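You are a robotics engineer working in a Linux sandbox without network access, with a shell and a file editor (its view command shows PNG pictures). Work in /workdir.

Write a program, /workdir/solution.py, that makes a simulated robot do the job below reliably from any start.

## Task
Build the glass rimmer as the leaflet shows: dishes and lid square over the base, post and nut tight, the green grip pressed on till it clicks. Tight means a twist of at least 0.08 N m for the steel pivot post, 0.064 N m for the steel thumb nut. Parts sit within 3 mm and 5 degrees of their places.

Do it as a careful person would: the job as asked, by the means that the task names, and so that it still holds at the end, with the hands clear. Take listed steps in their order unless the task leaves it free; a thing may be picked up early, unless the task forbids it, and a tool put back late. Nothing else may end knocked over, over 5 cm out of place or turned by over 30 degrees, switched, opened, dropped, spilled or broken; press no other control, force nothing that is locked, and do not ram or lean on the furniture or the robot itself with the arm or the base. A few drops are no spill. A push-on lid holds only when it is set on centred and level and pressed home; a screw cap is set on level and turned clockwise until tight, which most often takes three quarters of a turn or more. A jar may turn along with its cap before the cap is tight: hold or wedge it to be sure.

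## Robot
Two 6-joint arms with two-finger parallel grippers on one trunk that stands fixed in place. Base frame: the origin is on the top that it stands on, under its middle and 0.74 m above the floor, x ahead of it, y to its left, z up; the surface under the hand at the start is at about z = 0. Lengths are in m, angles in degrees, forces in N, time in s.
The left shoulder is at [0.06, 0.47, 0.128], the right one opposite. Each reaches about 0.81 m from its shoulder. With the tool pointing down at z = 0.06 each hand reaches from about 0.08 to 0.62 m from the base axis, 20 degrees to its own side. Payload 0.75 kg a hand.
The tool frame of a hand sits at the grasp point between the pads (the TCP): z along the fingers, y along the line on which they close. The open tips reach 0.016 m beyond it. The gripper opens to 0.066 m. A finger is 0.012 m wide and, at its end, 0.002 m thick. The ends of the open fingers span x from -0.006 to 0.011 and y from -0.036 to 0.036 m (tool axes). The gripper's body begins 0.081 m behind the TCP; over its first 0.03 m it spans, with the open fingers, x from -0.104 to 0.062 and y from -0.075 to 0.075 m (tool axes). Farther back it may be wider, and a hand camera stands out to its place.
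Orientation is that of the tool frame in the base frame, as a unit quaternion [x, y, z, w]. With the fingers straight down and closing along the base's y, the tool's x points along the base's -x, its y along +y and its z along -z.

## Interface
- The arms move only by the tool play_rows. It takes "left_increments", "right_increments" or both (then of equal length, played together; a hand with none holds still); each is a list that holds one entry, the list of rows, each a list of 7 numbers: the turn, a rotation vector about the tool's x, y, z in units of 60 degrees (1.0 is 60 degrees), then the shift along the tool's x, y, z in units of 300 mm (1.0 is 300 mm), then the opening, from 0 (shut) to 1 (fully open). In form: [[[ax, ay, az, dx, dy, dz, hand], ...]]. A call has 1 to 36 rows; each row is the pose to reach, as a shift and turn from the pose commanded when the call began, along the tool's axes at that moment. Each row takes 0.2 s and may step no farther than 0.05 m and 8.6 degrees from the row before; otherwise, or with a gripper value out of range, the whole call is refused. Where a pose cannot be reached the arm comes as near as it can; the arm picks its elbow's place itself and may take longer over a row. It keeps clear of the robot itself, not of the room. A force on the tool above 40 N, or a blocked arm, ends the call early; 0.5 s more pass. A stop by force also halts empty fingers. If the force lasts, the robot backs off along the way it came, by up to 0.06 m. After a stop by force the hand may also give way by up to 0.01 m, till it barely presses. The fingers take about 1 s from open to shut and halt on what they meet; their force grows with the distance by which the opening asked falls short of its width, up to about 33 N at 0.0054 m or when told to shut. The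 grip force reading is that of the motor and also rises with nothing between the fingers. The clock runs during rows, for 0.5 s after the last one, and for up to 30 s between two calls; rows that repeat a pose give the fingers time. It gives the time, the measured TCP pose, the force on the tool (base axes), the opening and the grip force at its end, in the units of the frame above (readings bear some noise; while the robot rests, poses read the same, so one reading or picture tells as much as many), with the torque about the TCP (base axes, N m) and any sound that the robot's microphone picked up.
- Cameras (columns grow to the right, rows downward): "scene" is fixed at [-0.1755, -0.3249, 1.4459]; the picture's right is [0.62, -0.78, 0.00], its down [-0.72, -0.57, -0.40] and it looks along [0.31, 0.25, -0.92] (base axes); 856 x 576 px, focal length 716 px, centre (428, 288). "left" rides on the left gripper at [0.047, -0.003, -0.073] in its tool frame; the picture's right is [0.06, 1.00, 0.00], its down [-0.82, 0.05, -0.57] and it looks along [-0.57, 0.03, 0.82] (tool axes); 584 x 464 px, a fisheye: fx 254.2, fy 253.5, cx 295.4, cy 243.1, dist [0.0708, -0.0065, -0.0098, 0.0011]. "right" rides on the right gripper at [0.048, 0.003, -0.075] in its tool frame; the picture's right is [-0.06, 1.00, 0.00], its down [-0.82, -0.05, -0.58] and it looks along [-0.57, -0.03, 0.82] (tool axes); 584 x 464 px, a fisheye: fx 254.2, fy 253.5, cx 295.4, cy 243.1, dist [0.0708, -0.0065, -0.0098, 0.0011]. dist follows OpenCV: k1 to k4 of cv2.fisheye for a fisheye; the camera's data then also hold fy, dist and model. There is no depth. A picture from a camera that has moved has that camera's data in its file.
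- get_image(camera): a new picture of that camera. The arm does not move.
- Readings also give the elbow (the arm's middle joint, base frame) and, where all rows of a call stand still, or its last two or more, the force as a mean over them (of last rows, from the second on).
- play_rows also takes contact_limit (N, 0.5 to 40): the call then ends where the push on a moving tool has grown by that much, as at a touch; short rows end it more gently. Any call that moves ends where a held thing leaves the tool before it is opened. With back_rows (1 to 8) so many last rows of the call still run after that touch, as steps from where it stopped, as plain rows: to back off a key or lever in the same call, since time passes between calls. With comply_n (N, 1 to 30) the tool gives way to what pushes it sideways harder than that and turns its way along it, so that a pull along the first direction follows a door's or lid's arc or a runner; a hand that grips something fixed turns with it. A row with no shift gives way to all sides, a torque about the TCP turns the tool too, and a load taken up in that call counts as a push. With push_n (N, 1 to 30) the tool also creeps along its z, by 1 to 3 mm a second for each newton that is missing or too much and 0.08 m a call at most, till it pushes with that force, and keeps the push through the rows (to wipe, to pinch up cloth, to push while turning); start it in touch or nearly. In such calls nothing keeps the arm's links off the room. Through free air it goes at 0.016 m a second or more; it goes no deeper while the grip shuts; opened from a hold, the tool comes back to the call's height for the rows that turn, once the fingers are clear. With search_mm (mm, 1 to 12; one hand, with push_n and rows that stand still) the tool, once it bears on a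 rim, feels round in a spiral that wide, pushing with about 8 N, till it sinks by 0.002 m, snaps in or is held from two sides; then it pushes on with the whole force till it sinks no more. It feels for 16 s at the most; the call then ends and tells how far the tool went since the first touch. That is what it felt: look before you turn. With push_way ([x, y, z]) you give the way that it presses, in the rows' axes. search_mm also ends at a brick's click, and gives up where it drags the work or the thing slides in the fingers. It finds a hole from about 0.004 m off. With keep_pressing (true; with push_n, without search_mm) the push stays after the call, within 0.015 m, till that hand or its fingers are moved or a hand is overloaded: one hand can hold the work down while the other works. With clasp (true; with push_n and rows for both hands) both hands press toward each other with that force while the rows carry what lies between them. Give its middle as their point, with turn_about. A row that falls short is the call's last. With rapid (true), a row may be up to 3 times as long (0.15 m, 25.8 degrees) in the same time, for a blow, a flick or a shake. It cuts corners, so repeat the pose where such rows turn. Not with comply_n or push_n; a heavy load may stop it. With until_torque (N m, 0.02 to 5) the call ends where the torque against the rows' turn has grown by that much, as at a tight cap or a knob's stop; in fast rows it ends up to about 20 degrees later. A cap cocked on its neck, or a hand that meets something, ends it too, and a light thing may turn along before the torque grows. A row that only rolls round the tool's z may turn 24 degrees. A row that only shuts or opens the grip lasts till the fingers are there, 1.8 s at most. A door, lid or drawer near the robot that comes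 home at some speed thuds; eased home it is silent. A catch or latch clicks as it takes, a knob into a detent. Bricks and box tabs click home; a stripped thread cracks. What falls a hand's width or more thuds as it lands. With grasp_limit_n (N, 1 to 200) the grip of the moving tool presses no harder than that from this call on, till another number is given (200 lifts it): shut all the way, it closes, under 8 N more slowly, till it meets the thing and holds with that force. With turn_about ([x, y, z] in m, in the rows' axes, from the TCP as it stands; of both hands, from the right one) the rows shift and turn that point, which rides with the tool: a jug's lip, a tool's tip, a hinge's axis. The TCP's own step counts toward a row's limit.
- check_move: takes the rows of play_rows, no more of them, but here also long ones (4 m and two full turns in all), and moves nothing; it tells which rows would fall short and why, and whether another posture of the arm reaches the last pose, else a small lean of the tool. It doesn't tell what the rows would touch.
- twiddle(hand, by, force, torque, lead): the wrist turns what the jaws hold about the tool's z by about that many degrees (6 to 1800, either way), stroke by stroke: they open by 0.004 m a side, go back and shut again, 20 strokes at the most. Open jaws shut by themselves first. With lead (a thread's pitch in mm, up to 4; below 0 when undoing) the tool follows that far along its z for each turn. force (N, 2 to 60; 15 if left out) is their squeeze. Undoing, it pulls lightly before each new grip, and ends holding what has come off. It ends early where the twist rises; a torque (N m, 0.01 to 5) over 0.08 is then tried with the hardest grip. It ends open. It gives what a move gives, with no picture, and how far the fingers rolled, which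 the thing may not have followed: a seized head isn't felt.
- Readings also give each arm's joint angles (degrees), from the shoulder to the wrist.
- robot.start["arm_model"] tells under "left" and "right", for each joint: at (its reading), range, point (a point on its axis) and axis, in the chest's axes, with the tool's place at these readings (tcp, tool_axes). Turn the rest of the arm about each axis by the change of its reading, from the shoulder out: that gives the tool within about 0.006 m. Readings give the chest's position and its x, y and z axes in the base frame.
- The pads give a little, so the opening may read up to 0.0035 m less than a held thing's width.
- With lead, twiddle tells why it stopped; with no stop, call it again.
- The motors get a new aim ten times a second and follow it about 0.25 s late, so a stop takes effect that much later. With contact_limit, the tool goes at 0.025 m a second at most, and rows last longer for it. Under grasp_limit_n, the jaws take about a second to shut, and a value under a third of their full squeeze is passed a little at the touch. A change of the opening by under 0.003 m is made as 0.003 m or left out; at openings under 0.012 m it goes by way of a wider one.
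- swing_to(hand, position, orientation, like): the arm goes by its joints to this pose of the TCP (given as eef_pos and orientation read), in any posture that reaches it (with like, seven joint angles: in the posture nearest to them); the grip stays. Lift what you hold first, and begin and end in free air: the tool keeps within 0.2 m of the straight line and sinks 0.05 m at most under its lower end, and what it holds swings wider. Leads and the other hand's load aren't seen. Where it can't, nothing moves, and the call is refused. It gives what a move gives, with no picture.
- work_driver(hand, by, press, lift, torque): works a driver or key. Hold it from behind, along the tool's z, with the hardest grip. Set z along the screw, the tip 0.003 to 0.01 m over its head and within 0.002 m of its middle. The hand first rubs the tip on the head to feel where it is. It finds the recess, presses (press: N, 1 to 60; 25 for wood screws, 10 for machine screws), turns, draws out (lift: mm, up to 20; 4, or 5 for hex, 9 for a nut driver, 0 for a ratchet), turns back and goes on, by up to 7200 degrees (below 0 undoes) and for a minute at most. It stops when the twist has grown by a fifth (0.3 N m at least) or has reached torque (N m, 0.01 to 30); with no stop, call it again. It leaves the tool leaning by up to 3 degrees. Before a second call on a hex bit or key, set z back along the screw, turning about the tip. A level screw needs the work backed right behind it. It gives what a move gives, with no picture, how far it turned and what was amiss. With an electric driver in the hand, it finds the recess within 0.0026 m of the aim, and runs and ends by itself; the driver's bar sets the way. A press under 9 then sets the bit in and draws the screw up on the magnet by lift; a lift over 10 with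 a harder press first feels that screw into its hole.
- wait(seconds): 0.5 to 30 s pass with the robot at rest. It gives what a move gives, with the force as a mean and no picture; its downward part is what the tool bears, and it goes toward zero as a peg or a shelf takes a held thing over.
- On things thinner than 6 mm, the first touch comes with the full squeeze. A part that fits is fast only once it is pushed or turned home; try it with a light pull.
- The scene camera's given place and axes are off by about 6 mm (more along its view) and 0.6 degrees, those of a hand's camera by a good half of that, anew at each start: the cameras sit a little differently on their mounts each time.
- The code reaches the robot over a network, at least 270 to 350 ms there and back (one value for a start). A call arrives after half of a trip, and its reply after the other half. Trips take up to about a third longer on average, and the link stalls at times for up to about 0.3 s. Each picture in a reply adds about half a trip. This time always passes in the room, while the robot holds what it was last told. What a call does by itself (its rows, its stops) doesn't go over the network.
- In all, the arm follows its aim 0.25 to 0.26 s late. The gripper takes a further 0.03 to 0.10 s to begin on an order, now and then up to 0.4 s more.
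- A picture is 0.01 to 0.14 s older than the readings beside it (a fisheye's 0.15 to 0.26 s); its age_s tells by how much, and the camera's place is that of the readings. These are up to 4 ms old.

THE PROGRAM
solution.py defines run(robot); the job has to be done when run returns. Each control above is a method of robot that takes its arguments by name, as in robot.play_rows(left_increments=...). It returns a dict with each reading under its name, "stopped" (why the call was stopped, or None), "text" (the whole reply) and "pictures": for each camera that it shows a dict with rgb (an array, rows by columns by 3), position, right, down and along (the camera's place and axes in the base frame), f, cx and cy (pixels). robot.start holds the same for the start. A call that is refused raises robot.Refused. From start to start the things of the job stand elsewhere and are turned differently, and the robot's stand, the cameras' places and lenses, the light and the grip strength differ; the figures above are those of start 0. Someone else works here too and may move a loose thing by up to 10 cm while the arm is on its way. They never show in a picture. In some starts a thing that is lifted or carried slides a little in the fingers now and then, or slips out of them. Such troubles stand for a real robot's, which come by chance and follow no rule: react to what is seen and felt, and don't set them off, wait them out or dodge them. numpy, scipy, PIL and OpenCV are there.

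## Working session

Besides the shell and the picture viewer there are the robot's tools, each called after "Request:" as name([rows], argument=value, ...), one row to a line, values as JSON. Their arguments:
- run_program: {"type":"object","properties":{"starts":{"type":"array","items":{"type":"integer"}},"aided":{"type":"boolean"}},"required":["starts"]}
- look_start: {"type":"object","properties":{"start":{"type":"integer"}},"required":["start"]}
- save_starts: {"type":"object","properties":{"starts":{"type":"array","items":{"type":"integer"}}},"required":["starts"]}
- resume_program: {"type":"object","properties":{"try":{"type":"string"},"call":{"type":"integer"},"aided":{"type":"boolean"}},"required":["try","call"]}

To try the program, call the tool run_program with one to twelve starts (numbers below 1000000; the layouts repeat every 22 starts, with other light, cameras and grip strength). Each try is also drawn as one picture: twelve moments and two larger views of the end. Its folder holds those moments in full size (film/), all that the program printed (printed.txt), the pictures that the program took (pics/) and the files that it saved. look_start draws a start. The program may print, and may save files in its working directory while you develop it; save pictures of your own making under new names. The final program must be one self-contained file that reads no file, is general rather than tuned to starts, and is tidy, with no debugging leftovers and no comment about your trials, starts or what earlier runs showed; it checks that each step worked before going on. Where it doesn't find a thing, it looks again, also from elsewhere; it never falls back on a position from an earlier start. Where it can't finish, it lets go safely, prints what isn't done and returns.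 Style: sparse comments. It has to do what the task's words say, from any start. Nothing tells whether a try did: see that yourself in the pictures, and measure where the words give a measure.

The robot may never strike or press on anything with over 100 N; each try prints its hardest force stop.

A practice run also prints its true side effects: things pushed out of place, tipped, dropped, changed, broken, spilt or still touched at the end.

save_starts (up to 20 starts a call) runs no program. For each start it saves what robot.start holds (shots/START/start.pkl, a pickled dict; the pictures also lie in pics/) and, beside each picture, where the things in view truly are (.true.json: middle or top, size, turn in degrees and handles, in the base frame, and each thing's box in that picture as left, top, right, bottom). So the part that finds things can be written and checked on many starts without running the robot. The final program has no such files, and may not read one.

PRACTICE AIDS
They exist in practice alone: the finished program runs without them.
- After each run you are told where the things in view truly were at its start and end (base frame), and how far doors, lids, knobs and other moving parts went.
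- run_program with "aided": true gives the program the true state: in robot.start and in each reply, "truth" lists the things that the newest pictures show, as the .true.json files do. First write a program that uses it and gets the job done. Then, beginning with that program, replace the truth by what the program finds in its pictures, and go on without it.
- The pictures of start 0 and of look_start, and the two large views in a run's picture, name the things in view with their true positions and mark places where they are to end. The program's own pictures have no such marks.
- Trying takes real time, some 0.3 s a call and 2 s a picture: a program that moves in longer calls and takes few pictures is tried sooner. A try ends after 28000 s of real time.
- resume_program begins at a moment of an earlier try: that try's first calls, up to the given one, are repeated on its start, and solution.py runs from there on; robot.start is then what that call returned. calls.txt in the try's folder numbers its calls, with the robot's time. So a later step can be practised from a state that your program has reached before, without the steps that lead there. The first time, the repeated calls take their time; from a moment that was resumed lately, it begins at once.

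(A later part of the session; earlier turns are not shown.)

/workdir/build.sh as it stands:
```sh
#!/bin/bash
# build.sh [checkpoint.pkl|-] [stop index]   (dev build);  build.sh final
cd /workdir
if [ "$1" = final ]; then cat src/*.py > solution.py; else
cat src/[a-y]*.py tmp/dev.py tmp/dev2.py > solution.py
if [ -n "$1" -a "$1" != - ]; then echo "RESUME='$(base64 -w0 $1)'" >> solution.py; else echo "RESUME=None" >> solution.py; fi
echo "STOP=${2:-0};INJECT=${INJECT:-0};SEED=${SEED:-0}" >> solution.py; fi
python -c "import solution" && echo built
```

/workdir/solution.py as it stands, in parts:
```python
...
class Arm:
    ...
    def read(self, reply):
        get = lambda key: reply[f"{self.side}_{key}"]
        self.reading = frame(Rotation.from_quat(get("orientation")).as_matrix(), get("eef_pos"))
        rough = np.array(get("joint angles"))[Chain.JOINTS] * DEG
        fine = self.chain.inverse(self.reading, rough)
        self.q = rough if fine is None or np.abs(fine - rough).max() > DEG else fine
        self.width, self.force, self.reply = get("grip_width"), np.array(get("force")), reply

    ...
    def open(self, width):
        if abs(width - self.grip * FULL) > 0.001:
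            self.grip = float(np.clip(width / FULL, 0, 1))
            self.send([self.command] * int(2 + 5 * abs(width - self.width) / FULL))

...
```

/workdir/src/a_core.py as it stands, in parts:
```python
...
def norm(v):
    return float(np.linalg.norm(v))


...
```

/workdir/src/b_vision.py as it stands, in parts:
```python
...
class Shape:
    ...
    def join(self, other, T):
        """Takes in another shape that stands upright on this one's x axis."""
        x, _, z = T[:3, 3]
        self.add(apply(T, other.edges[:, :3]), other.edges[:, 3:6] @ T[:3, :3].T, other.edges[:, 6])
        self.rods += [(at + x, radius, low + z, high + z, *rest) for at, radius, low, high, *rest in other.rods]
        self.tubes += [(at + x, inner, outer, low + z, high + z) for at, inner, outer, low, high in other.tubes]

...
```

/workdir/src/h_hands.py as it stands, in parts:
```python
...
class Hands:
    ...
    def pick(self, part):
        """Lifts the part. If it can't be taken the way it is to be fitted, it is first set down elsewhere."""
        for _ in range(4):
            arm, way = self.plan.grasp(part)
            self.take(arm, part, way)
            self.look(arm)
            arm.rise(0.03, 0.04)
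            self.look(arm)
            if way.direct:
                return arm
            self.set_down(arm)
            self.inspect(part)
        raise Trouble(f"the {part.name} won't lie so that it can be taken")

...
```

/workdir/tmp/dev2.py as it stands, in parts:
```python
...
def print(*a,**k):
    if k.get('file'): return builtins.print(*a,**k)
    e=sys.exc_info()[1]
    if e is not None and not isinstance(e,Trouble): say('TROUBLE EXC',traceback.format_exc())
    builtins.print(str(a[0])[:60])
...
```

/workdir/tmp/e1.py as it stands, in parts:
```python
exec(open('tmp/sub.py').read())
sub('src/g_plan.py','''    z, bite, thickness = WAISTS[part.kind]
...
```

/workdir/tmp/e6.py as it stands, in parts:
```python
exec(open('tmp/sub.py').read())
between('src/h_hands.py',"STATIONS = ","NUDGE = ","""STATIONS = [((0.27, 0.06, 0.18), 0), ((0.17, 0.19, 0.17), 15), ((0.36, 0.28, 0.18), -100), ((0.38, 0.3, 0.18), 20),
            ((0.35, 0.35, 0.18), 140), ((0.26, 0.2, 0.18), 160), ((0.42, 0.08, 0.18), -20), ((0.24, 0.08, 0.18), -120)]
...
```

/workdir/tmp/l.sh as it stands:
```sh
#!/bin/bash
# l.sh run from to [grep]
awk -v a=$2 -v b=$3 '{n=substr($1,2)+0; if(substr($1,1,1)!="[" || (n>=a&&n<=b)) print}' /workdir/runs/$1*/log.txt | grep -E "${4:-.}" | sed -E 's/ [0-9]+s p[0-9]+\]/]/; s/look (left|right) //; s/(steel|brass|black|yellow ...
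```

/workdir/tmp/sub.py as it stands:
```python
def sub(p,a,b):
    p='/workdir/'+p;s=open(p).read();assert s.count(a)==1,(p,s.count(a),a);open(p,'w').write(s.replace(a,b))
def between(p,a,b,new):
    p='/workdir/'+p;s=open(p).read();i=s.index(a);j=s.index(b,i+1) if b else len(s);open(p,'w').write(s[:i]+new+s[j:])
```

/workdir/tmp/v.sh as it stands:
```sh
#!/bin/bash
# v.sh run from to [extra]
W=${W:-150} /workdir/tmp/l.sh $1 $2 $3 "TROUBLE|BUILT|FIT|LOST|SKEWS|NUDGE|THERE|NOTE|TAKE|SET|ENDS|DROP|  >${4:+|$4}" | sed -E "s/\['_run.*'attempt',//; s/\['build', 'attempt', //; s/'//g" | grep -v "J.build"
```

```bash
cd /workdir && tmp/v.sh 050_start116 730 1100 "FIX|MATE" | cut -c1-150 | head -50
```

```text
[733] FIT nut cpu 0
[735] NOTE nut 0.70 [173 22 19.] err [8.2 -1.2 -2.1] 159/160
[745] NOTE nut 0.61 [172 22 19.] err [6.9 -2 -2 ] 160/160
[745] TAKE left nut STAGE yaw -49 lean 30 [82 18 115 -32 25 57.]
[758] SET DOWN nut
[773] NOTE nut 0.66 [439 33 16.] err [6.4 -1.2 -1.6] 180/180
[773] TAKE left nut STAGE yaw -90 lean 50 [37 38 90 68 43 -107.]
[786] SET DOWN nut
[802] NOTE nut 0.57 [392 69 13.] err [7.1 -2.3 -2.1] 90/90
[802] TAKE left nut STAGE yaw 60 lean 10 [56 44 63 -11 79 115.]
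[814] SET DOWN nut
[829] NOTE nut 0.54 [449 44 14.] err [7.8 0.6 -1.3] 90/90
[829] TAKE left nut STAGE yaw -89 lean 50 [34 37 91 67 44 -108.]
[843] SET DOWN nut
[857] NOTE nut 0.69 [401 71 -3.] err [8.8 0.7 -3.8]
[857] TROUBLE the nut wont lie so that it can be taken  fit, fit, fit_nut, pick]
[858] FIT nut cpu 295
[861] NOTE nut 0.68 [401 69 -2.] err [9 -1.2 -2.5]
[861] TAKE left nut direct yaw 77 lean 0 [50 41 68 -2 73 125.]
[879] MATE nut 0.1145
[885] FIX nut [-0.1 0.3 0 ] TRUE [184 -3 108.] yaw -4.0 0 base [266 5 0.] yaw -175.0 0
[1059] FIX nut [0.1 0.3 -0.6] TRUE [172 17 101.] yaw -21.0 0 base [253 1 0.] yaw 169.0 0
```

```bash
cd /workdir && python - <<'E'
exec(open('tmp/sub.py').read())
sub('src/h_hands.py','''first set down elsewhere."""
        for _ in range(4):''','''first set down elsewhere."""
        for _ in range(5):''')
E
./build.sh final && cp solution.py tmp/final_v1.py && wc -l solution.py && grep -n "open(\|truth\|pickle\|say(" solution.py | grep -v "arm.open\|def open"
```

```text
built
2144 solution.py
```

Request:
run_program(starts=[220,221,222,223,224,225,226,227,228,229,230,231], aided=false)

```text
start 220: the program ran to its end; ended at 2631 s after 1132 calls; force stops 0; side effects: none; picture: runs/051_start220/film.png
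truly, at the start (base frame, m): black rimmer base middle [0.263, 0.028, 0.013], turned 144.0 degrees; yellow sponge ring middle [0.453, -0.416, 0.018], turned -59.0 degrees; white salt dish middle [0.182, -0.336, 0.019], turned 179.0 degrees; brass spacer middle [0.48, 0.288, 0.015], turned -90.0 degrees; pink sugar dish middle [0.411, 0.427, 0.02], turned -87.0 degrees; brass spacer middle [0.293, 0.231, 0.015], turned -86.0 degrees; red spice dish middle [0.256, 0.418, 0.02], turned -87.0 degrees; brass spacer middle [0.183, 0.227, 0.012], turned -14.0 degrees; black rimmer lid middle [0.378, -0.191, 0.022], turned 72.0 degrees; steel pivot post middle [0.319, -0.45, 0.062], turned -175.0 degrees; steel thumb nut middle [0.237, 0.216, 0.018], turned 139.0 degrees; green lid grip middle [0.339, -0.399, 0.019], turned -161.0 degrees; left rimmer board middle [0.337, 0.366, 0.005], turned -87.0 degrees; rimmer leaflet middle [0.616, 0.383, 0.133], turned -90.0 degrees; right rimmer board middle [0.351, -0.352, 0.011], turned -85.0 degrees
truly, at the end (base frame, m): black rimmer base middle [0.25, 0.004, 0.013], turned 163.0 degrees; white salt dish middle [0.252, 0.004, 0.037], turned 164.0 degrees; brass spacer middle [0.19, 0.022, 0.064], turned 51.0 degrees; pink sugar dish middle [0.251, 0.004, 0.059], turned 163.0 degrees; brass spacer middle [0.19, 0.022, 0.086], turned 61.0 degrees; red spice dish middle [0.251, 0.004, 0.081], turned 163.0 degrees; brass spacer middle [0.19, 0.022, 0.042], turned -18.0 degrees; black rimmer lid middle [0.251, 0.003, 0.105], turned 163.0 degrees; steel pivot post middle [0.19, 0.022, 0.061], turned 47.0 degrees; steel thumb nut middle [0.19, 0.022, 0.109], turned -112.0 degrees; green lid grip middle [0.268, -0.003, 0.118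], turned 51.0 degrees; right rimmer board middle [0.35, -0.352, 0.011], turned -85.0 degrees; left rimmer board middle [0.337, 0.366, 0.005], turned -87.0 degrees; rimmer leaflet middle [0.616, 0.383, 0.133], turned -90.0 degrees
Trouble: the brass spacer can't be made out.
Trouble: the brass spacer can't be made out.
Trouble: the brass spacer can't be made out.
The rimmer is built.

start 221: the program ran to its end; ended at 1810 s after 957 calls; force stops 0; side effects: none; picture: runs/051_start221/film.png
truly, at the start (base frame, m): black rimmer base middle [0.237, 0.028, 0.013], turned 51.0 degrees; yellow sponge ring middle [0.48, -0.46, 0.018], turned 131.0 degrees; white salt dish middle [0.215, -0.302, 0.02], turned -116.0 degrees; brass spacer middle [0.294, 0.234, 0.015], turned -99.0 degrees; pink sugar dish middle [0.421, 0.382, 0.02], turned -89.0 degrees; brass spacer middle [0.335, 0.247, 0.015], turned -176.0 degrees; red spice dish middle [0.225, 0.451, 0.02], turned 106.0 degrees; brass spacer middle [0.193, 0.207, 0.015], turned -9.0 degrees; black rimmer lid middle [0.472, -0.251, 0.022], turned -91.0 degrees; steel pivot post middle [0.299, -0.435, 0.062], turned -180.0 degrees; steel thumb nut middle [0.299, 0.185, 0.018], turned -99.0 degrees; green lid grip middle [0.224, -0.436, 0.019], turned -180.0 degrees; right rimmer board middle [0.338, -0.34, 0.011], turned -90.0 degrees; left rimmer board middle [0.344, 0.325, 0.005], turned -89.0 degrees; red t-shirt middle [0.429, -0.732, 0.042], its own corners (two of the hem, then the upper outer ends) [[0.306, -0.734, 0.004], [0.444, -0.712, 0.001], [0.337, -0.858, 0.002], [0.356, -0.67, 0.001]], the middle of its top edge [0.558, -0.762, 0.004], 13% lying open; rimmer leaflet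 middle [0.616, 0.383, 0.133], turned -90.0 degrees
truly, at the end (base frame, m): black rimmer base middle [0.249, 0.006, 0.013], turned 164.0 degrees; white salt dish middle [0.251, 0.006, 0.037], turned 164.0 degrees; pink sugar dish middle [0.251, 0.006, 0.059], turned 164.0 degrees; red spice dish middle [0.252, 0.007, 0.081], turned 165.0 degrees; brass spacer middle [0.19, 0.023, 0.042], turned -89.0 degrees; black rimmer lid middle [0.251, 0.006, 0.105], turned 164.0 degrees; steel pivot post middle [0.189, 0.023, 0.061], turned 148.0 degrees; steel thumb nut middle [0.189, 0.023, 0.109], turned -145.0 degrees; green lid grip middle [0.268, 0.001, 0.118], turned 156.0 degrees; left rimmer board middle [0.344, 0.325, 0.005], turned -90.0 degrees; right rimmer board middle [0.338, -0.34, 0.011], turned -90.0 degrees; rimmer leaflet middle [0.616, 0.383, 0.133], turned -90.0 degrees
The rimmer is built.

start 222: the program ran to its end; ended at 1734 s after 902 calls; force stops 0; side effects: none; picture: runs/051_start222/film.png
truly, at the start (base frame, m): black rimmer base middle [0.256, 0.028, 0.013], turned -145.0 degrees; yellow sponge ring middle [0.444, -0.455, 0.018], turned 89.0 degrees; white salt dish middle [0.227, -0.261, 0.02], turned -127.0 degrees; brass spacer middle [0.373, 0.257, 0.015], turned -28.0 degrees; pink sugar dish middle [0.426, 0.385, 0.02], turned -90.0 degrees; brass spacer middle [0.389, 0.194, 0.015], turned 93.0 degrees; red spice dish middle [0.275, 0.357, 0.02], turned 87.0 degrees; brass spacer middle [0.187, 0.219, 0.012], turned -85.0 degrees; black rimmer lid middle [0.445, -0.285, 0.022], turned -177.0 degrees; steel pivot post middle [0.298, -0.444, 0.062], turned 177.0 degrees; steel thumb nut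 middle [0.448, 0.233, 0.018], turned -180.0 degrees; green lid grip middle [0.247, -0.449, 0.019], turned -18.0 degrees; left rimmer board middle [0.348, 0.328, 0.005], turned -90.0 degrees; right rimmer board middle [0.343, -0.352, 0.011], turned -93.0 degrees; rimmer leaflet middle [0.616, 0.383, 0.133], turned -90.0 degrees
truly, at the end (base frame, m): black rimmer base middle [0.245, 0.005, 0.013], turned 171.0 degrees; white salt dish middle [0.247, 0.006, 0.037], turned 171.0 degrees; brass spacer middle [0.184, 0.015, 0.086], turned 122.0 degrees; pink sugar dish middle [0.247, 0.006, 0.059], turned 171.0 degrees; brass spacer middle [0.184, 0.015, 0.042], turned -104.0 degrees; red spice dish middle [0.247, 0.005, 0.081], turned 171.0 degrees; brass spacer middle [0.184, 0.015, 0.064], turned -77.0 degrees; black rimmer lid middle [0.246, 0.004, 0.105], turned 171.0 degrees; steel pivot post middle [0.184, 0.015, 0.061], turned 163.0 degrees; steel thumb nut middle [0.184, 0.015, 0.109], turned 37.0 degrees; green lid grip middle [0.264, 0.001, 0.118], turned -41.0 degrees; left rimmer board middle [0.348, 0.328, 0.005], turned -90.0 degrees; right rimmer board middle [0.343, -0.352, 0.011], turned -93.0 degrees; rimmer leaflet middle [0.616, 0.383, 0.133], turned -90.0 degrees
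Trouble: the left arm stopped: stopped in row 8 (left hand): the held thing left the tool; the commanded pose is now the measured one.
The rimmer is built.

start 223: the program ran to its end; ended at 1952 s after 1013 calls; force stops 0; side effects: none; picture: runs/051_start223/film.png
truly, at the start (base frame, m): black rimmer base middle [0.266, 0.019, 0.013], turned -103.0 degrees; yellow sponge ring middle [0.411, -0.42, 0.018], turned -71.0 degrees; white salt dish middle [0.194, -0.287, 0.021], turned 18.0 degrees; brass spacer middle [0.198, 0.187, 0.015], turned -20.0 degrees; pink sugar dish middle [0.426, 0.385, 0.02], turned -90.0 degrees; brass spacer middle [0.369, 0.19, 0.015], turned -79.0 degrees; red spice dish middle [0.274, 0.369, 0.02], turned 180.0 degrees; brass spacer middle [0.248, 0.199, 0.015], turned 86.0 degrees; black rimmer lid middle [0.486, -0.231, 0.022], turned 122.0 degrees; steel pivot post middle [0.312, -0.443, 0.062], turned -177.0 degrees; steel thumb nut middle [0.448, 0.233, 0.018], turned 180.0 degrees; green lid grip middle [0.258, -0.466, 0.019], turned 63.0 degrees; left rimmer board middle [0.348, 0.328, 0.005], turned -90.0 degrees; right rimmer board middle [0.347, -0.346, 0.011], turned -87.0 degrees; rimmer leaflet middle [0.616, 0.383, 0.133], turned -90.0 degrees
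truly, at the end (base frame, m): black rimmer base middle [0.27, 0.003, 0.013], turned -177.0 degrees; white salt dish middle [0.271, 0.003, 0.037], turned -177.0 degrees; brass spacer middle [0.207, 0.0, 0.064], turned 168.0 degrees; pink sugar dish middle [0.271, 0.003, 0.059], turned -177.0 degrees; brass spacer middle [0.207, 0.0, 0.042], turned 86.0 degrees; red spice dish middle [0.271, 0.004, 0.081], turned -176.0 degrees; black rimmer lid middle [0.271, 0.003, 0.105], turned -177.0 degrees; steel pivot post middle [0.207, 0.0, 0.061], turned 168.0 degrees; steel thumb nut middle [0.207, 0.0, 0.109], turned 85.0 degrees; green lid grip middle [0.289, 0.004, 0.118], turned 64.0 degrees; left rimmer board middle [0.348, 0.328, 0.005], turned -90.0 degrees; right rimmer board middle [0.346, -0.346, 0.011], turned -87.0 degrees; rimmer leaflet middle [0.616, 0.383, 0.133], turned -90.0 degrees
Trouble: the right arm stopped: stopped in row 8 (right hand): the held thing left the tool; the commanded pose is now the measured one.
Trouble: the left arm stopped: stopped in row 6 (left hand): the held thing left the tool; the commanded pose is now the measured one.
The rimmer is built.

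start 224: the program ran to its end; ended at 1900 s after 1040 calls; force stops 0; side effects: none; picture: runs/051_start224/film.png
truly, at the start (base frame, m): black rimmer base middle [0.227, 0.005, 0.013], turned -7.0 degrees; yellow sponge ring middle [0.404, -0.458, 0.018], turned -2.0 degrees; white salt dish middle [0.231, -0.275, 0.02], turned 148.0 degrees; brass spacer middle [0.287, 0.313, 0.015], turned 121.0 degrees; pink sugar dish middle [0.408, 0.387, 0.02], turned -86.0 degrees; brass spacer middle [0.288, 0.204, 0.015], turned -43.0 degrees; red spice dish middle [0.227, 0.444, 0.02], turned -136.0 degrees; brass spacer middle [0.182, 0.196, 0.013], turned 59.0 degrees; black rimmer lid middle [0.457, -0.272, 0.022], turned -29.0 degrees; steel pivot post middle [0.293, -0.448, 0.062], turned -178.0 degrees; steel thumb nut middle [0.401, 0.227, 0.018], turned -41.0 degrees; green lid grip middle [0.518, -0.441, 0.01], turned 141.0 degrees; rimmer leaflet middle [0.616, 0.383, 0.133], turned -90.0 degrees; left rimmer board middle [0.334, 0.325, 0.005], turned -86.0 degrees; right rimmer board middle [0.33, -0.352, 0.011], turned -88.0 degrees
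truly, at the end (base frame, m): black rimmer base middle [0.252, -0.007, 0.013], turned 169.0 degrees; white salt dish middle [0.254, -0.008, 0.037], turned 169.0 degrees; brass spacer middle [0.191, 0.005, 0.064], turned 153.0 degrees; pink sugar dish middle [0.254, -0.008, 0.059], turned 169.0 degrees; red spice dish middle [0.254, -0.007, 0.081], turned 170.0 degrees; brass spacer middle [0.191, 0.005, 0.042], turned 36.0 degrees; black rimmer lid middle [0.254, -0.007, 0.105], turned 169.0 degrees; steel pivot post middle [0.191, 0.004, 0.061], turned 173.0 degrees; steel thumb nut middle [0.191, 0.004, 0.109], turned 154.0 degrees; green lid grip middle [0.272, -0.01, 0.118], turned -115.0 degrees; left rimmer board middle [0.334, 0.325, 0.005], turned -86.0 degrees; right rimmer board middle [0.329, -0.352, 0.011], turned -88.0 degrees; rimmer leaflet middle [0.616, 0.383, 0.133], turned -90.0 degrees
Trouble: the yellow sponge isn't where it was.
Trouble: the right arm stopped: stopped in row 7 (right hand): the held thing left the tool; the commanded pose is now the measured one.
The rimmer is built.

start 225: the program ran to its end; ended at 1584 s after 884 calls; force stops 0; side effects: none; picture: runs/051_start225/film.png
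truly, at the start (base frame, m): black rimmer base middle [0.207, 0.002, 0.013], turned 35.0 degrees; yellow sponge ring middle [0.494, -0.463, 0.018], turned 142.0 degrees; white salt dish middle [0.244, -0.259, 0.02], turned 143.0 degrees; brass spacer middle [0.368, 0.263, 0.015], turned -92.0 degrees; pink sugar dish middle [0.426, 0.385, 0.02], turned -90.0 degrees; brass spacer middle [0.265, 0.211, 0.015], turned -69.0 degrees; red spice dish middle [0.27, 0.385, 0.02], turned -90.0 degrees; brass spacer middle [0.187, 0.226, 0.012], turned 72.0 degrees; black rimmer lid middle [0.499, -0.22, 0.022], turned 109.0 degrees; steel pivot post middle [0.327, -0.423, 0.062], turned 174.0 degrees; steel thumb nut middle [0.425, 0.24, 0.018], turned -30.0 degrees; green lid grip middle [0.24, -0.441, 0.019], turned 92.0 degrees; left rimmer board middle [0.348, 0.328, 0.005], turned -90.0 degrees; rimmer leaflet middle [0.616, 0.383, 0.133], turned -90.0 degrees; right rimmer board middle [0.377, -0.333, 0.011], turned -96.0 degrees
truly, at the end (base frame, m): black rimmer base middle [0.23, 0.002, 0.013], turned 164.0 degrees; white salt dish middle [0.231, 0.002, 0.037], turned 164.0 degrees; brass spacer middle [0.17, 0.02, 0.042], turned 55.0 degrees; pink sugar dish middle [0.231, 0.001, 0.059], turned 163.0 degrees; brass spacer middle [0.17, 0.019, 0.086], turned -159.0 degrees; red spice dish middle [0.231, 0.0, 0.081], turned 162.0 degrees; brass spacer middle [0.17, 0.02, 0.064], turned 66.0 degrees; black rimmer lid middle [0.23, 0.0, 0.105], turned 162.0 degrees; steel pivot post middle [0.17, 0.019, 0.061], turned -85.0 degrees; steel thumb nut middle [0.17, 0.019, 0.109], turned -146.0 degrees; green lid grip middle [0.247, -0.006, 0.118], turned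 70.0 degrees; left rimmer board middle [0.355, 0.328, 0.005], turned -90.0 degrees; right rimmer board middle [0.377, -0.333, 0.011], turned -96.0 degrees; rimmer leaflet middle [0.616, 0.383, 0.133], turned -90.0 degrees
The rimmer is built.

start 226: the program ran to its end; ended at 1609 s after 858 calls; force stops 0; side effects: none; picture: runs/051_start226/film.png
truly, at the start (base frame, m): black rimmer base middle [0.208, -0.01, 0.013], turned -30.0 degrees; yellow sponge ring middle [0.458, -0.414, 0.018], turned 88.0 degrees; white salt dish middle [0.209, -0.275, 0.02], turned 94.0 degrees; brass spacer middle [0.212, 0.243, 0.015], turned 97.0 degrees; pink sugar dish middle [0.413, 0.383, 0.02], turned -90.0 degrees; brass spacer middle [0.282, 0.277, 0.015], turned 161.0 degrees; red spice dish middle [0.251, 0.471, 0.02], turned 85.0 degrees; brass spacer middle [0.378, 0.183, 0.015], turned -53.0 degrees; black rimmer lid middle [0.457, -0.25, 0.022], turned 79.0 degrees; steel pivot post middle [0.301, -0.47, 0.062], turned 176.0 degrees; steel thumb nut middle [0.405, 0.26, 0.018], turned -15.0 degrees; green lid grip middle [0.37, -0.446, 0.019], turned -98.0 degrees; left rimmer board middle [0.335, 0.326, 0.005], turned -90.0 degrees; right rimmer board middle [0.347, -0.378, 0.011], turned -94.0 degrees; rimmer leaflet middle [0.612, 0.385, 0.133], turned -87.0 degrees
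truly, at the end (base frame, m): black rimmer base middle [0.245, 0.005, 0.013], turned 171.0 degrees; white salt dish middle [0.247, 0.006, 0.037], turned 172.0 degrees; brass spacer middle [0.184, 0.014, 0.086], turned 135.0 degrees; pink sugar dish middle [0.247, 0.004, 0.059], turned 171.0 degrees; brass spacer middle [0.184, 0.015, 0.064], turned 67.0 degrees; red spice dish middle [0.247, 0.004, 0.081], turned 171.0 degrees; brass spacer middle [0.184, 0.014, 0.042], turned -144.0 degrees; black rimmer lid middle [0.246, 0.005, 0.105], turned 171.0 degrees; steel pivot post middle [0.183, 0.014, 0.061], turned 168.0 degrees; steel thumb nut middle [0.183, 0.014, 0.109], turned 177.0 degrees; green lid grip middle [0.264, 0.002, 0.118], turned 115.0 degrees; left rimmer board middle [0.338, 0.325, 0.005], turned -89.0 degrees; right rimmer board middle [0.347, -0.378, 0.011], turned -94.0 degrees; rimmer leaflet middle [0.612, 0.385, 0.133], turned -87.0 degrees
The rimmer is built.

start 227: the program ran to its end; ended at 1720 s after 899 calls; force stops 0; side effects: none; picture: runs/051_start227/film.png
truly, at the start (base frame, m): black rimmer base middle [0.281, 0.005, 0.013], turned 83.0 degrees; yellow sponge ring middle [0.51, -0.457, 0.018], turned -162.0 degrees; white salt dish middle [0.231, -0.269, 0.02], turned -93.0 degrees; brass spacer middle [0.189, 0.219, 0.015], turned 118.0 degrees; pink sugar dish middle [0.407, 0.415, 0.02], turned -91.0 degrees; brass spacer middle [0.291, 0.315, 0.015], turned 179.0 degrees; red spice dish middle [0.258, 0.47, 0.02], turned 75.0 degrees; brass spacer middle [0.37, 0.226, 0.015], turned -88.0 degrees; black rimmer lid middle [0.39, -0.249, 0.022], turned 95.0 degrees; steel pivot post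 middle [0.326, -0.444, 0.062], turned 176.0 degrees; steel thumb nut middle [0.451, 0.25, 0.018], turned 71.0 degrees; green lid grip middle [0.361, -0.406, 0.019], turned -179.0 degrees; left rimmer board middle [0.328, 0.36, 0.005], turned -91.0 degrees; rimmer leaflet middle [0.611, 0.37, 0.133], turned -89.0 degrees; right rimmer board middle [0.372, -0.352, 0.011], turned -94.0 degrees
truly, at the end (base frame, m): black rimmer base middle [0.243, 0.006, 0.013], turned 164.0 degrees; white salt dish middle [0.245, 0.007, 0.037], turned 165.0 degrees; pink sugar dish middle [0.245, 0.007, 0.059], turned 164.0 degrees; brass spacer middle [0.183, 0.023, 0.086], turned -153.0 degrees; red spice dish middle [0.245, 0.005, 0.081], turned 164.0 degrees; black rimmer lid middle [0.243, 0.005, 0.105], turned 164.0 degrees; steel pivot post middle [0.183, 0.023, 0.061], turned 26.0 degrees; steel thumb nut middle [0.183, 0.023, 0.109], turned 150.0 degrees; green lid grip middle [0.261, 0.0, 0.118], turned 33.0 degrees; left rimmer board middle [0.328, 0.36, 0.005], turned -91.0 degrees; right rimmer board middle [0.372, -0.352, 0.011], turned -94.0 degrees; rimmer leaflet middle [0.611, 0.37, 0.133], turned -89.0 degrees
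The rimmer is built.

start 228: the program ran to its end; ended at 1730 s after 951 calls; force stops 0; side effects: none; picture: runs/051_start228/film.png
truly, at the start (base frame, m): black rimmer base middle [0.224, -0.002, 0.013], turned 2.0 degrees; yellow sponge ring middle [0.467, -0.462, 0.018], turned 169.0 degrees; white salt dish middle [0.154, -0.304, 0.017], turned 138.0 degrees; brass spacer middle [0.38, 0.265, 0.015], turned 62.0 degrees; pink sugar dish middle [0.415, 0.381, 0.02], turned -92.0 degrees; brass spacer middle [0.197, 0.189, 0.015], turned -132.0 degrees; red spice dish middle [0.242, 0.446, 0.02], turned 84.0 degrees; brass spacer middle [0.267, 0.188, 0.015], turned 7.0 degrees; black rimmer lid middle [0.362, -0.243, 0.022], turned -45.0 degrees; steel pivot post middle [0.31, -0.463, 0.062], turned -175.0 degrees; steel thumb nut middle [0.32, 0.189, 0.018], turned 110.0 degrees; green lid grip middle [0.235, -0.47, 0.019], turned -175.0 degrees; left rimmer board middle [0.334, 0.328, 0.005], turned -92.0 degrees; right rimmer board middle [0.341, -0.365, 0.011], turned -85.0 degrees; rimmer leaflet middle [0.616, 0.383, 0.133], turned -90.0 degrees
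truly, at the end (base frame, m): black rimmer base middle [0.232, -0.003, 0.013], turned 158.0 degrees; white salt dish middle [0.233, -0.004, 0.037], turned 158.0 degrees; brass spacer middle [0.174, 0.02, 0.042], turned -48.0 degrees; pink sugar dish middle [0.233, -0.004, 0.059], turned 158.0 degrees; brass spacer middle [0.173, 0.021, 0.064], turned 32.0 degrees; red spice dish middle [0.232, -0.004, 0.081], turned 158.0 degrees; brass spacer middle [0.173, 0.02, 0.086], turned 160.0 degrees; black rimmer lid middle [0.232, -0.003, 0.105], turned 158.0 degrees; steel pivot post middle [0.174, 0.021, 0.061], turned 34.0 degrees; steel thumb nut middle [0.174, 0.021, 0.109], turned 15.0 degrees; green lid grip middle [0.249, -0.01, 0.118], turned 168.0 degrees; left rimmer board middle [0.334, 0.328, 0.005], turned -92.0 degrees; right rimmer board middle [0.341, -0.365, 0.011], turned -85.0 degrees; rimmer leaflet middle [0.616, 0.383, 0.133], turned -90.0 degrees
The rimmer is built.

start 229: the program ran to its end; ended at 1732 s after 937 calls; force stops 0; side effects: none; picture: runs/051_start229/film.png
truly, at the start (base frame, m): black rimmer base middle [0.315, 0.041, 0.013], turned -100.0 degrees; yellow sponge ring middle [0.472, -0.456, 0.018], turned 0.0 degrees; white salt dish middle [0.203, -0.315, 0.02], turned 102.0 degrees; brass spacer middle [0.318, 0.286, 0.015], turned 113.0 degrees; pink sugar dish middle [0.426, 0.403, 0.02], turned -90.0 degrees; brass spacer middle [0.314, 0.21, 0.015], turned -103.0 degrees; red spice dish middle [0.27, 0.404, 0.02], turned -90.0 degrees; brass spacer middle [0.189, 0.191, 0.011], turned 170.0 degrees; black rimmer lid middle [0.515, -0.26, 0.021], turned -127.0 degrees; steel pivot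 post middle [0.306, -0.442, 0.062], turned 179.0 degrees; steel thumb nut middle [0.403, 0.26, 0.018], turned -152.0 degrees; green lid grip middle [0.384, -0.449, 0.019], turned -89.0 degrees; rimmer leaflet middle [0.616, 0.383, 0.133], turned -90.0 degrees; left rimmer board middle [0.348, 0.347, 0.005], turned -90.0 degrees; right rimmer board middle [0.347, -0.348, 0.011], turned -91.0 degrees
truly, at the end (base frame, m): black rimmer base middle [0.241, 0.004, 0.013], turned 160.0 degrees; white salt dish middle [0.243, 0.003, 0.037], turned 160.0 degrees; brass spacer middle [0.183, 0.025, 0.042], turned 7.0 degrees; pink sugar dish middle [0.243, 0.004, 0.059], turned 160.0 degrees; brass spacer middle [0.183, 0.025, 0.086], turned 154.0 degrees; red spice dish middle [0.243, 0.004, 0.081], turned 161.0 degrees; brass spacer middle [0.183, 0.025, 0.064], turned -84.0 degrees; black rimmer lid middle [0.242, 0.003, 0.105], turned 160.0 degrees; steel pivot post middle [0.182, 0.025, 0.061], turned 100.0 degrees; steel thumb nut middle [0.182, 0.025, 0.109], turned -67.0 degrees; green lid grip middle [0.259, -0.003, 0.118], turned 119.0 degrees; left rimmer board middle [0.347, 0.347, 0.005], turned -90.0 degrees; right rimmer board middle [0.345, -0.348, 0.011], turned -91.0 degrees; rimmer leaflet middle [0.616, 0.383, 0.133], turned -90.0 degrees
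The rimmer is built.

start 230: the program ran to its end; ended at 1990 s after 989 calls; force stops 0; side effects: none; picture: runs/051_start230/film.png
truly, at the start (base frame, m): black rimmer base middle [0.285, -0.008, 0.013], turned -63.0 degrees; yellow sponge ring middle [0.508, -0.421, 0.018], turned 109.0 degrees; white salt dish middle [0.105, -0.265, 0.011], turned 94.0 degrees; brass spacer middle [0.291, 0.186, 0.015], turned 142.0 degrees; pink sugar dish middle [0.418, 0.382, 0.02], turned 81.0 degrees; brass spacer middle [0.297, 0.264, 0.015], turned -119.0 degrees; red spice dish middle [0.27, 0.385, 0.02], turned -90.0 degrees; brass spacer middle [0.238, 0.233, 0.015], turned 180.0 degrees; black rimmer lid middle [0.469, -0.224, 0.022], turned 112.0 degrees; steel pivot post middle [0.323, -0.422, 0.062], turned -179.0 degrees; steel thumb nut middle [0.383, 0.221, 0.018], turned 108.0 degrees; green lid grip middle [0.185, -0.453, 0.014], turned -89.0 degrees; right rimmer board middle [0.361, -0.327, 0.011], turned -89.0 degrees; left rimmer board middle [0.348, 0.328, 0.005], turned -90.0 degrees; rimmer leaflet middle [0.616, 0.383, 0.133], turned -90.0 degrees
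truly, at the end (base frame, m): black rimmer base middle [0.255, 0.004, 0.013], turned 169.0 degrees; white salt dish middle [0.257, 0.005, 0.037], turned 170.0 degrees; brass spacer middle [0.194, 0.016, 0.086], turned -50.0 degrees; pink sugar dish middle [0.257, 0.004, 0.059], turned 168.0 degrees; brass spacer middle [0.194, 0.017, 0.042], turned 151.0 degrees; red spice dish middle [0.256, 0.005, 0.081], turned 169.0 degrees; black rimmer lid middle [0.256, 0.005, 0.105], turned 169.0 degrees; steel pivot post middle [0.194, 0.016, 0.061], turned -78.0 degrees; steel thumb nut middle [0.194, 0.016, 0.109], turned 12.0 degrees; green lid grip middle [0.274, 0.001, 0.118], turned -60.0 degrees; right rimmer board middle [0.36, -0.327, 0.011], turned -89.0 degrees; left rimmer board middle [0.356, 0.328, 0.005], turned -90.0 degrees; rimmer leaflet middle [0.616, 0.383, 0.133], turned -90.0 degrees
Trouble: the right arm can't reach [ 0.41 -0.07  0.06].
The rimmer is built.

start 231: the program ran to its end; ended at 1844 s after 1011 calls; force stops 0; side effects: none; picture: runs/051_start231/film.png
truly, at the start (base frame, m): black rimmer base middle [0.216, -0.021, 0.013], turned 55.0 degrees; yellow sponge ring middle [0.43, -0.471, 0.018], turned 173.0 degrees; white salt dish middle [0.239, -0.328, 0.02], turned 80.0 degrees; brass spacer middle [0.182, 0.185, 0.011], turned -137.0 degrees; pink sugar dish middle [0.426, 0.385, 0.02], turned -90.0 degrees; brass spacer middle [0.291, 0.253, 0.015], turned -40.0 degrees; red spice dish middle [0.275, 0.452, 0.02], turned -92.0 degrees; brass spacer middle [0.283, 0.194, 0.015], turned 170.0 degrees; black rimmer lid middle [0.461, -0.345, 0.022], turned -4.0 degrees; steel pivot post middle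 [0.316, -0.46, 0.062], turned 173.0 degrees; steel thumb nut middle [0.467, 0.222, 0.018], turned -76.0 degrees; green lid grip middle [0.218, -0.458, 0.019], turned -109.0 degrees; left rimmer board middle [0.348, 0.328, 0.005], turned -90.0 degrees; right rimmer board middle [0.367, -0.37, 0.011], turned -97.0 degrees; rimmer leaflet middle [0.616, 0.383, 0.133], turned -90.0 degrees
truly, at the end (base frame, m): black rimmer base middle [0.233, 0.0, 0.013], turned 166.0 degrees; white salt dish middle [0.234, 0.0, 0.037], turned 166.0 degrees; brass spacer middle [0.173, 0.014, 0.042], turned -152.0 degrees; pink sugar dish middle [0.235, 0.0, 0.059], turned 166.0 degrees; brass spacer middle [0.173, 0.015, 0.064], turned -138.0 degrees; red spice dish middle [0.234, 0.001, 0.081], turned 167.0 degrees; brass spacer middle [0.173, 0.015, 0.086], turned 79.0 degrees; black rimmer lid middle [0.234, 0.001, 0.105], turned 167.0 degrees; steel pivot post middle [0.172, 0.015, 0.061], turned -164.0 degrees; steel thumb nut middle [0.172, 0.015, 0.109], turned 59.0 degrees; green lid grip middle [0.252, -0.004, 0.118], turned -119.0 degrees; left rimmer board middle [0.352, 0.328, 0.005], turned -91.0 degrees; right rimmer board middle [0.366, -0.371, 0.011], turned -97.0 degrees; rimmer leaflet middle [0.616, 0.383, 0.133], turned -90.0 degrees
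Trouble: the red dish doesn't sit in its place.
The rimmer is built.
```

```bash
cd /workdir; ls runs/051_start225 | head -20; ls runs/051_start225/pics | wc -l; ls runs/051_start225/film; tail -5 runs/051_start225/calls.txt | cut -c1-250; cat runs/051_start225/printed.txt
cat > tmp/ends.py <<'E'
import numpy as np
D={220:[(250,4,163),(252,4,164),(251,4,163),(251,4,163),(251,3,163),(268,-3),(190,22)],
221:[(249,6,164),(251,6,164),(251,6,164),(252,7,165),(251,6,164),(268,1),(189,23)],
222:[(245,5,171),(247,6,171),(247,6,171),(247,5,171),(246,4,171),(264,1),(184,15)],
223:[(270,3,-177),(271,3,-177),(271,3,-177),(271,4,-176),(271,3,-177),(289,4),(207,0)],
224:[(252,-7,169),(254,-8,169),(254,-8,169),(254,-7,170),(254,-7,169),(272,-10),(191,4)],
225:[(230,2,164),(231,2,164),(231,1,163),(231,0,162),(230,0,162),(247,-6),(170,19)],
226:[(245,5,171),(247,6,172),(247,4,171),(247,4,171),(246,5,171),(264,2),(183,14)],
227:[(243,6,164),(245,7,165),(245,7,164),(245,5,164),(243,5,164),(261,0),(183,23)],
228:[(232,-3,158),(233,-4,158),(233,-4,158),(232,-4,158),(232,-3,158),(249,-10),(174,21)],
229:[(241,4,160),(243,3,160),(243,4,160),(243,4,161),(242,3,160),(259,-3),(182,25)],
230:[(255,4,169),(257,5,170),(257,4,168),(256,5,169),(256,5,169),(274,1),(194,16)],
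231:[(233,0,166),(234,0,166),(235,0,166),(234,1,167),(234,1,167),(252,-4),(172,15)]}
def report(D):
  for s,L in D.items():
    h=lambda a:np.array([np.cos(np.radians(a)),np.sin(np.radians(a))]);b=L[0];c=np.array(b[:2])-20*h(b[2]);R=np.array([h(b[2]),h(b[2]+90)])
    o=[R@(np.array(p[:2])-18.25*h(p[2])-c) for p in L[1:5]]+[R@(np.array(L[5])-c),R@(np.array(L[6])-c)-(82,0)]
    print(s,' '.join(f'({a:+.1f},{b:+.1f})' for a,b in o),'max %.1f'%max(np.linalg.norm(o,axis=1)))
if __name__=='__main__': print('white pink red lid grip post');report(D)
E
python tmp/ends.py
```

```text
calls.txt
film
film.png
pics
printed.txt
solution.py
364
00_0s.png
01_41s.png
02_118s.png
03_175s.png
04_255s.png
05_392s.png
06_543s.png
07_833s.png
08_974s.png
09_1142s.png
10_1403s.png
11_1584s.png
880 1573.0 s play_rows
881 1573.3 s get_image
882 1575.4 s play_rows
883 1577.0 s play_rows
884 1584.1 s play_rows
The rimmer is built.
white pink red lid grip post
220 (-0.2,-0.9) (+0.8,-0.3) (+0.8,-0.3) (+0.5,+0.7) (+0.7,+1.4) (+0.6,+0.3) max 1.6
221 (-0.2,-0.6) (-0.2,-0.6) (-0.9,-2.1) (-0.2,-0.6) (+0.4,-0.4) (+0.4,+0.2) max 2.3
222 (-0.1,-1.3) (-0.1,-1.3) (-0.2,-0.3) (+0.6,+0.8) (+0.6,+1.0) (-0.2,-0.3) max 1.3
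223 (+0.8,+0.1) (+0.8,+0.1) (+0.7,-1.3) (+0.8,+0.1) (+1.0,-0.0) (+1.1,-0.3) max 1.4
224 (-0.4,+0.6) (-0.4,+0.6) (-0.2,-0.7) (-0.2,-0.4) (-0.2,-0.9) (-0.0,+0.8) max 0.9
225 (+0.8,-0.3) (+0.5,+1.0) (+0.2,+2.3) (+1.2,+2.6) (+1.5,+3.0) (+0.4,+0.2) max 3.3
226 (-0.1,-1.6) (-0.4,+0.7) (-0.4,+0.7) (+0.8,-0.2) (+0.8,-0.0) (+0.6,+0.8) max 1.6
227 (+0.1,-1.8) (+0.1,-1.5) (-0.4,+0.4) (+1.5,+1.0) (+1.0,+0.8) (+0.4,+0.2) max 1.8
228 (+0.4,+0.6) (+0.4,+0.6) (+1.4,+0.9) (+1.8,+0.0) (+1.6,+0.1) (+0.8,-0.5) max 1.8
229 (-0.5,+0.3) (-0.1,-0.7) (-0.1,-1.0) (+0.5,+0.6) (+0.7,+0.4) (+0.6,+0.4) max 1.0
230 (-0.0,-1.7) (-0.2,-0.1) (+1.0,-1.2) (+1.0,-1.2) (+0.8,-0.7) (+0.2,-0.1) max 1.7
231 (+0.8,-0.2) (-0.2,-0.5) (+1.0,-1.5) (+1.0,-1.5) (+0.6,-0.7) (+0.8,+0.2) max 1.8
```

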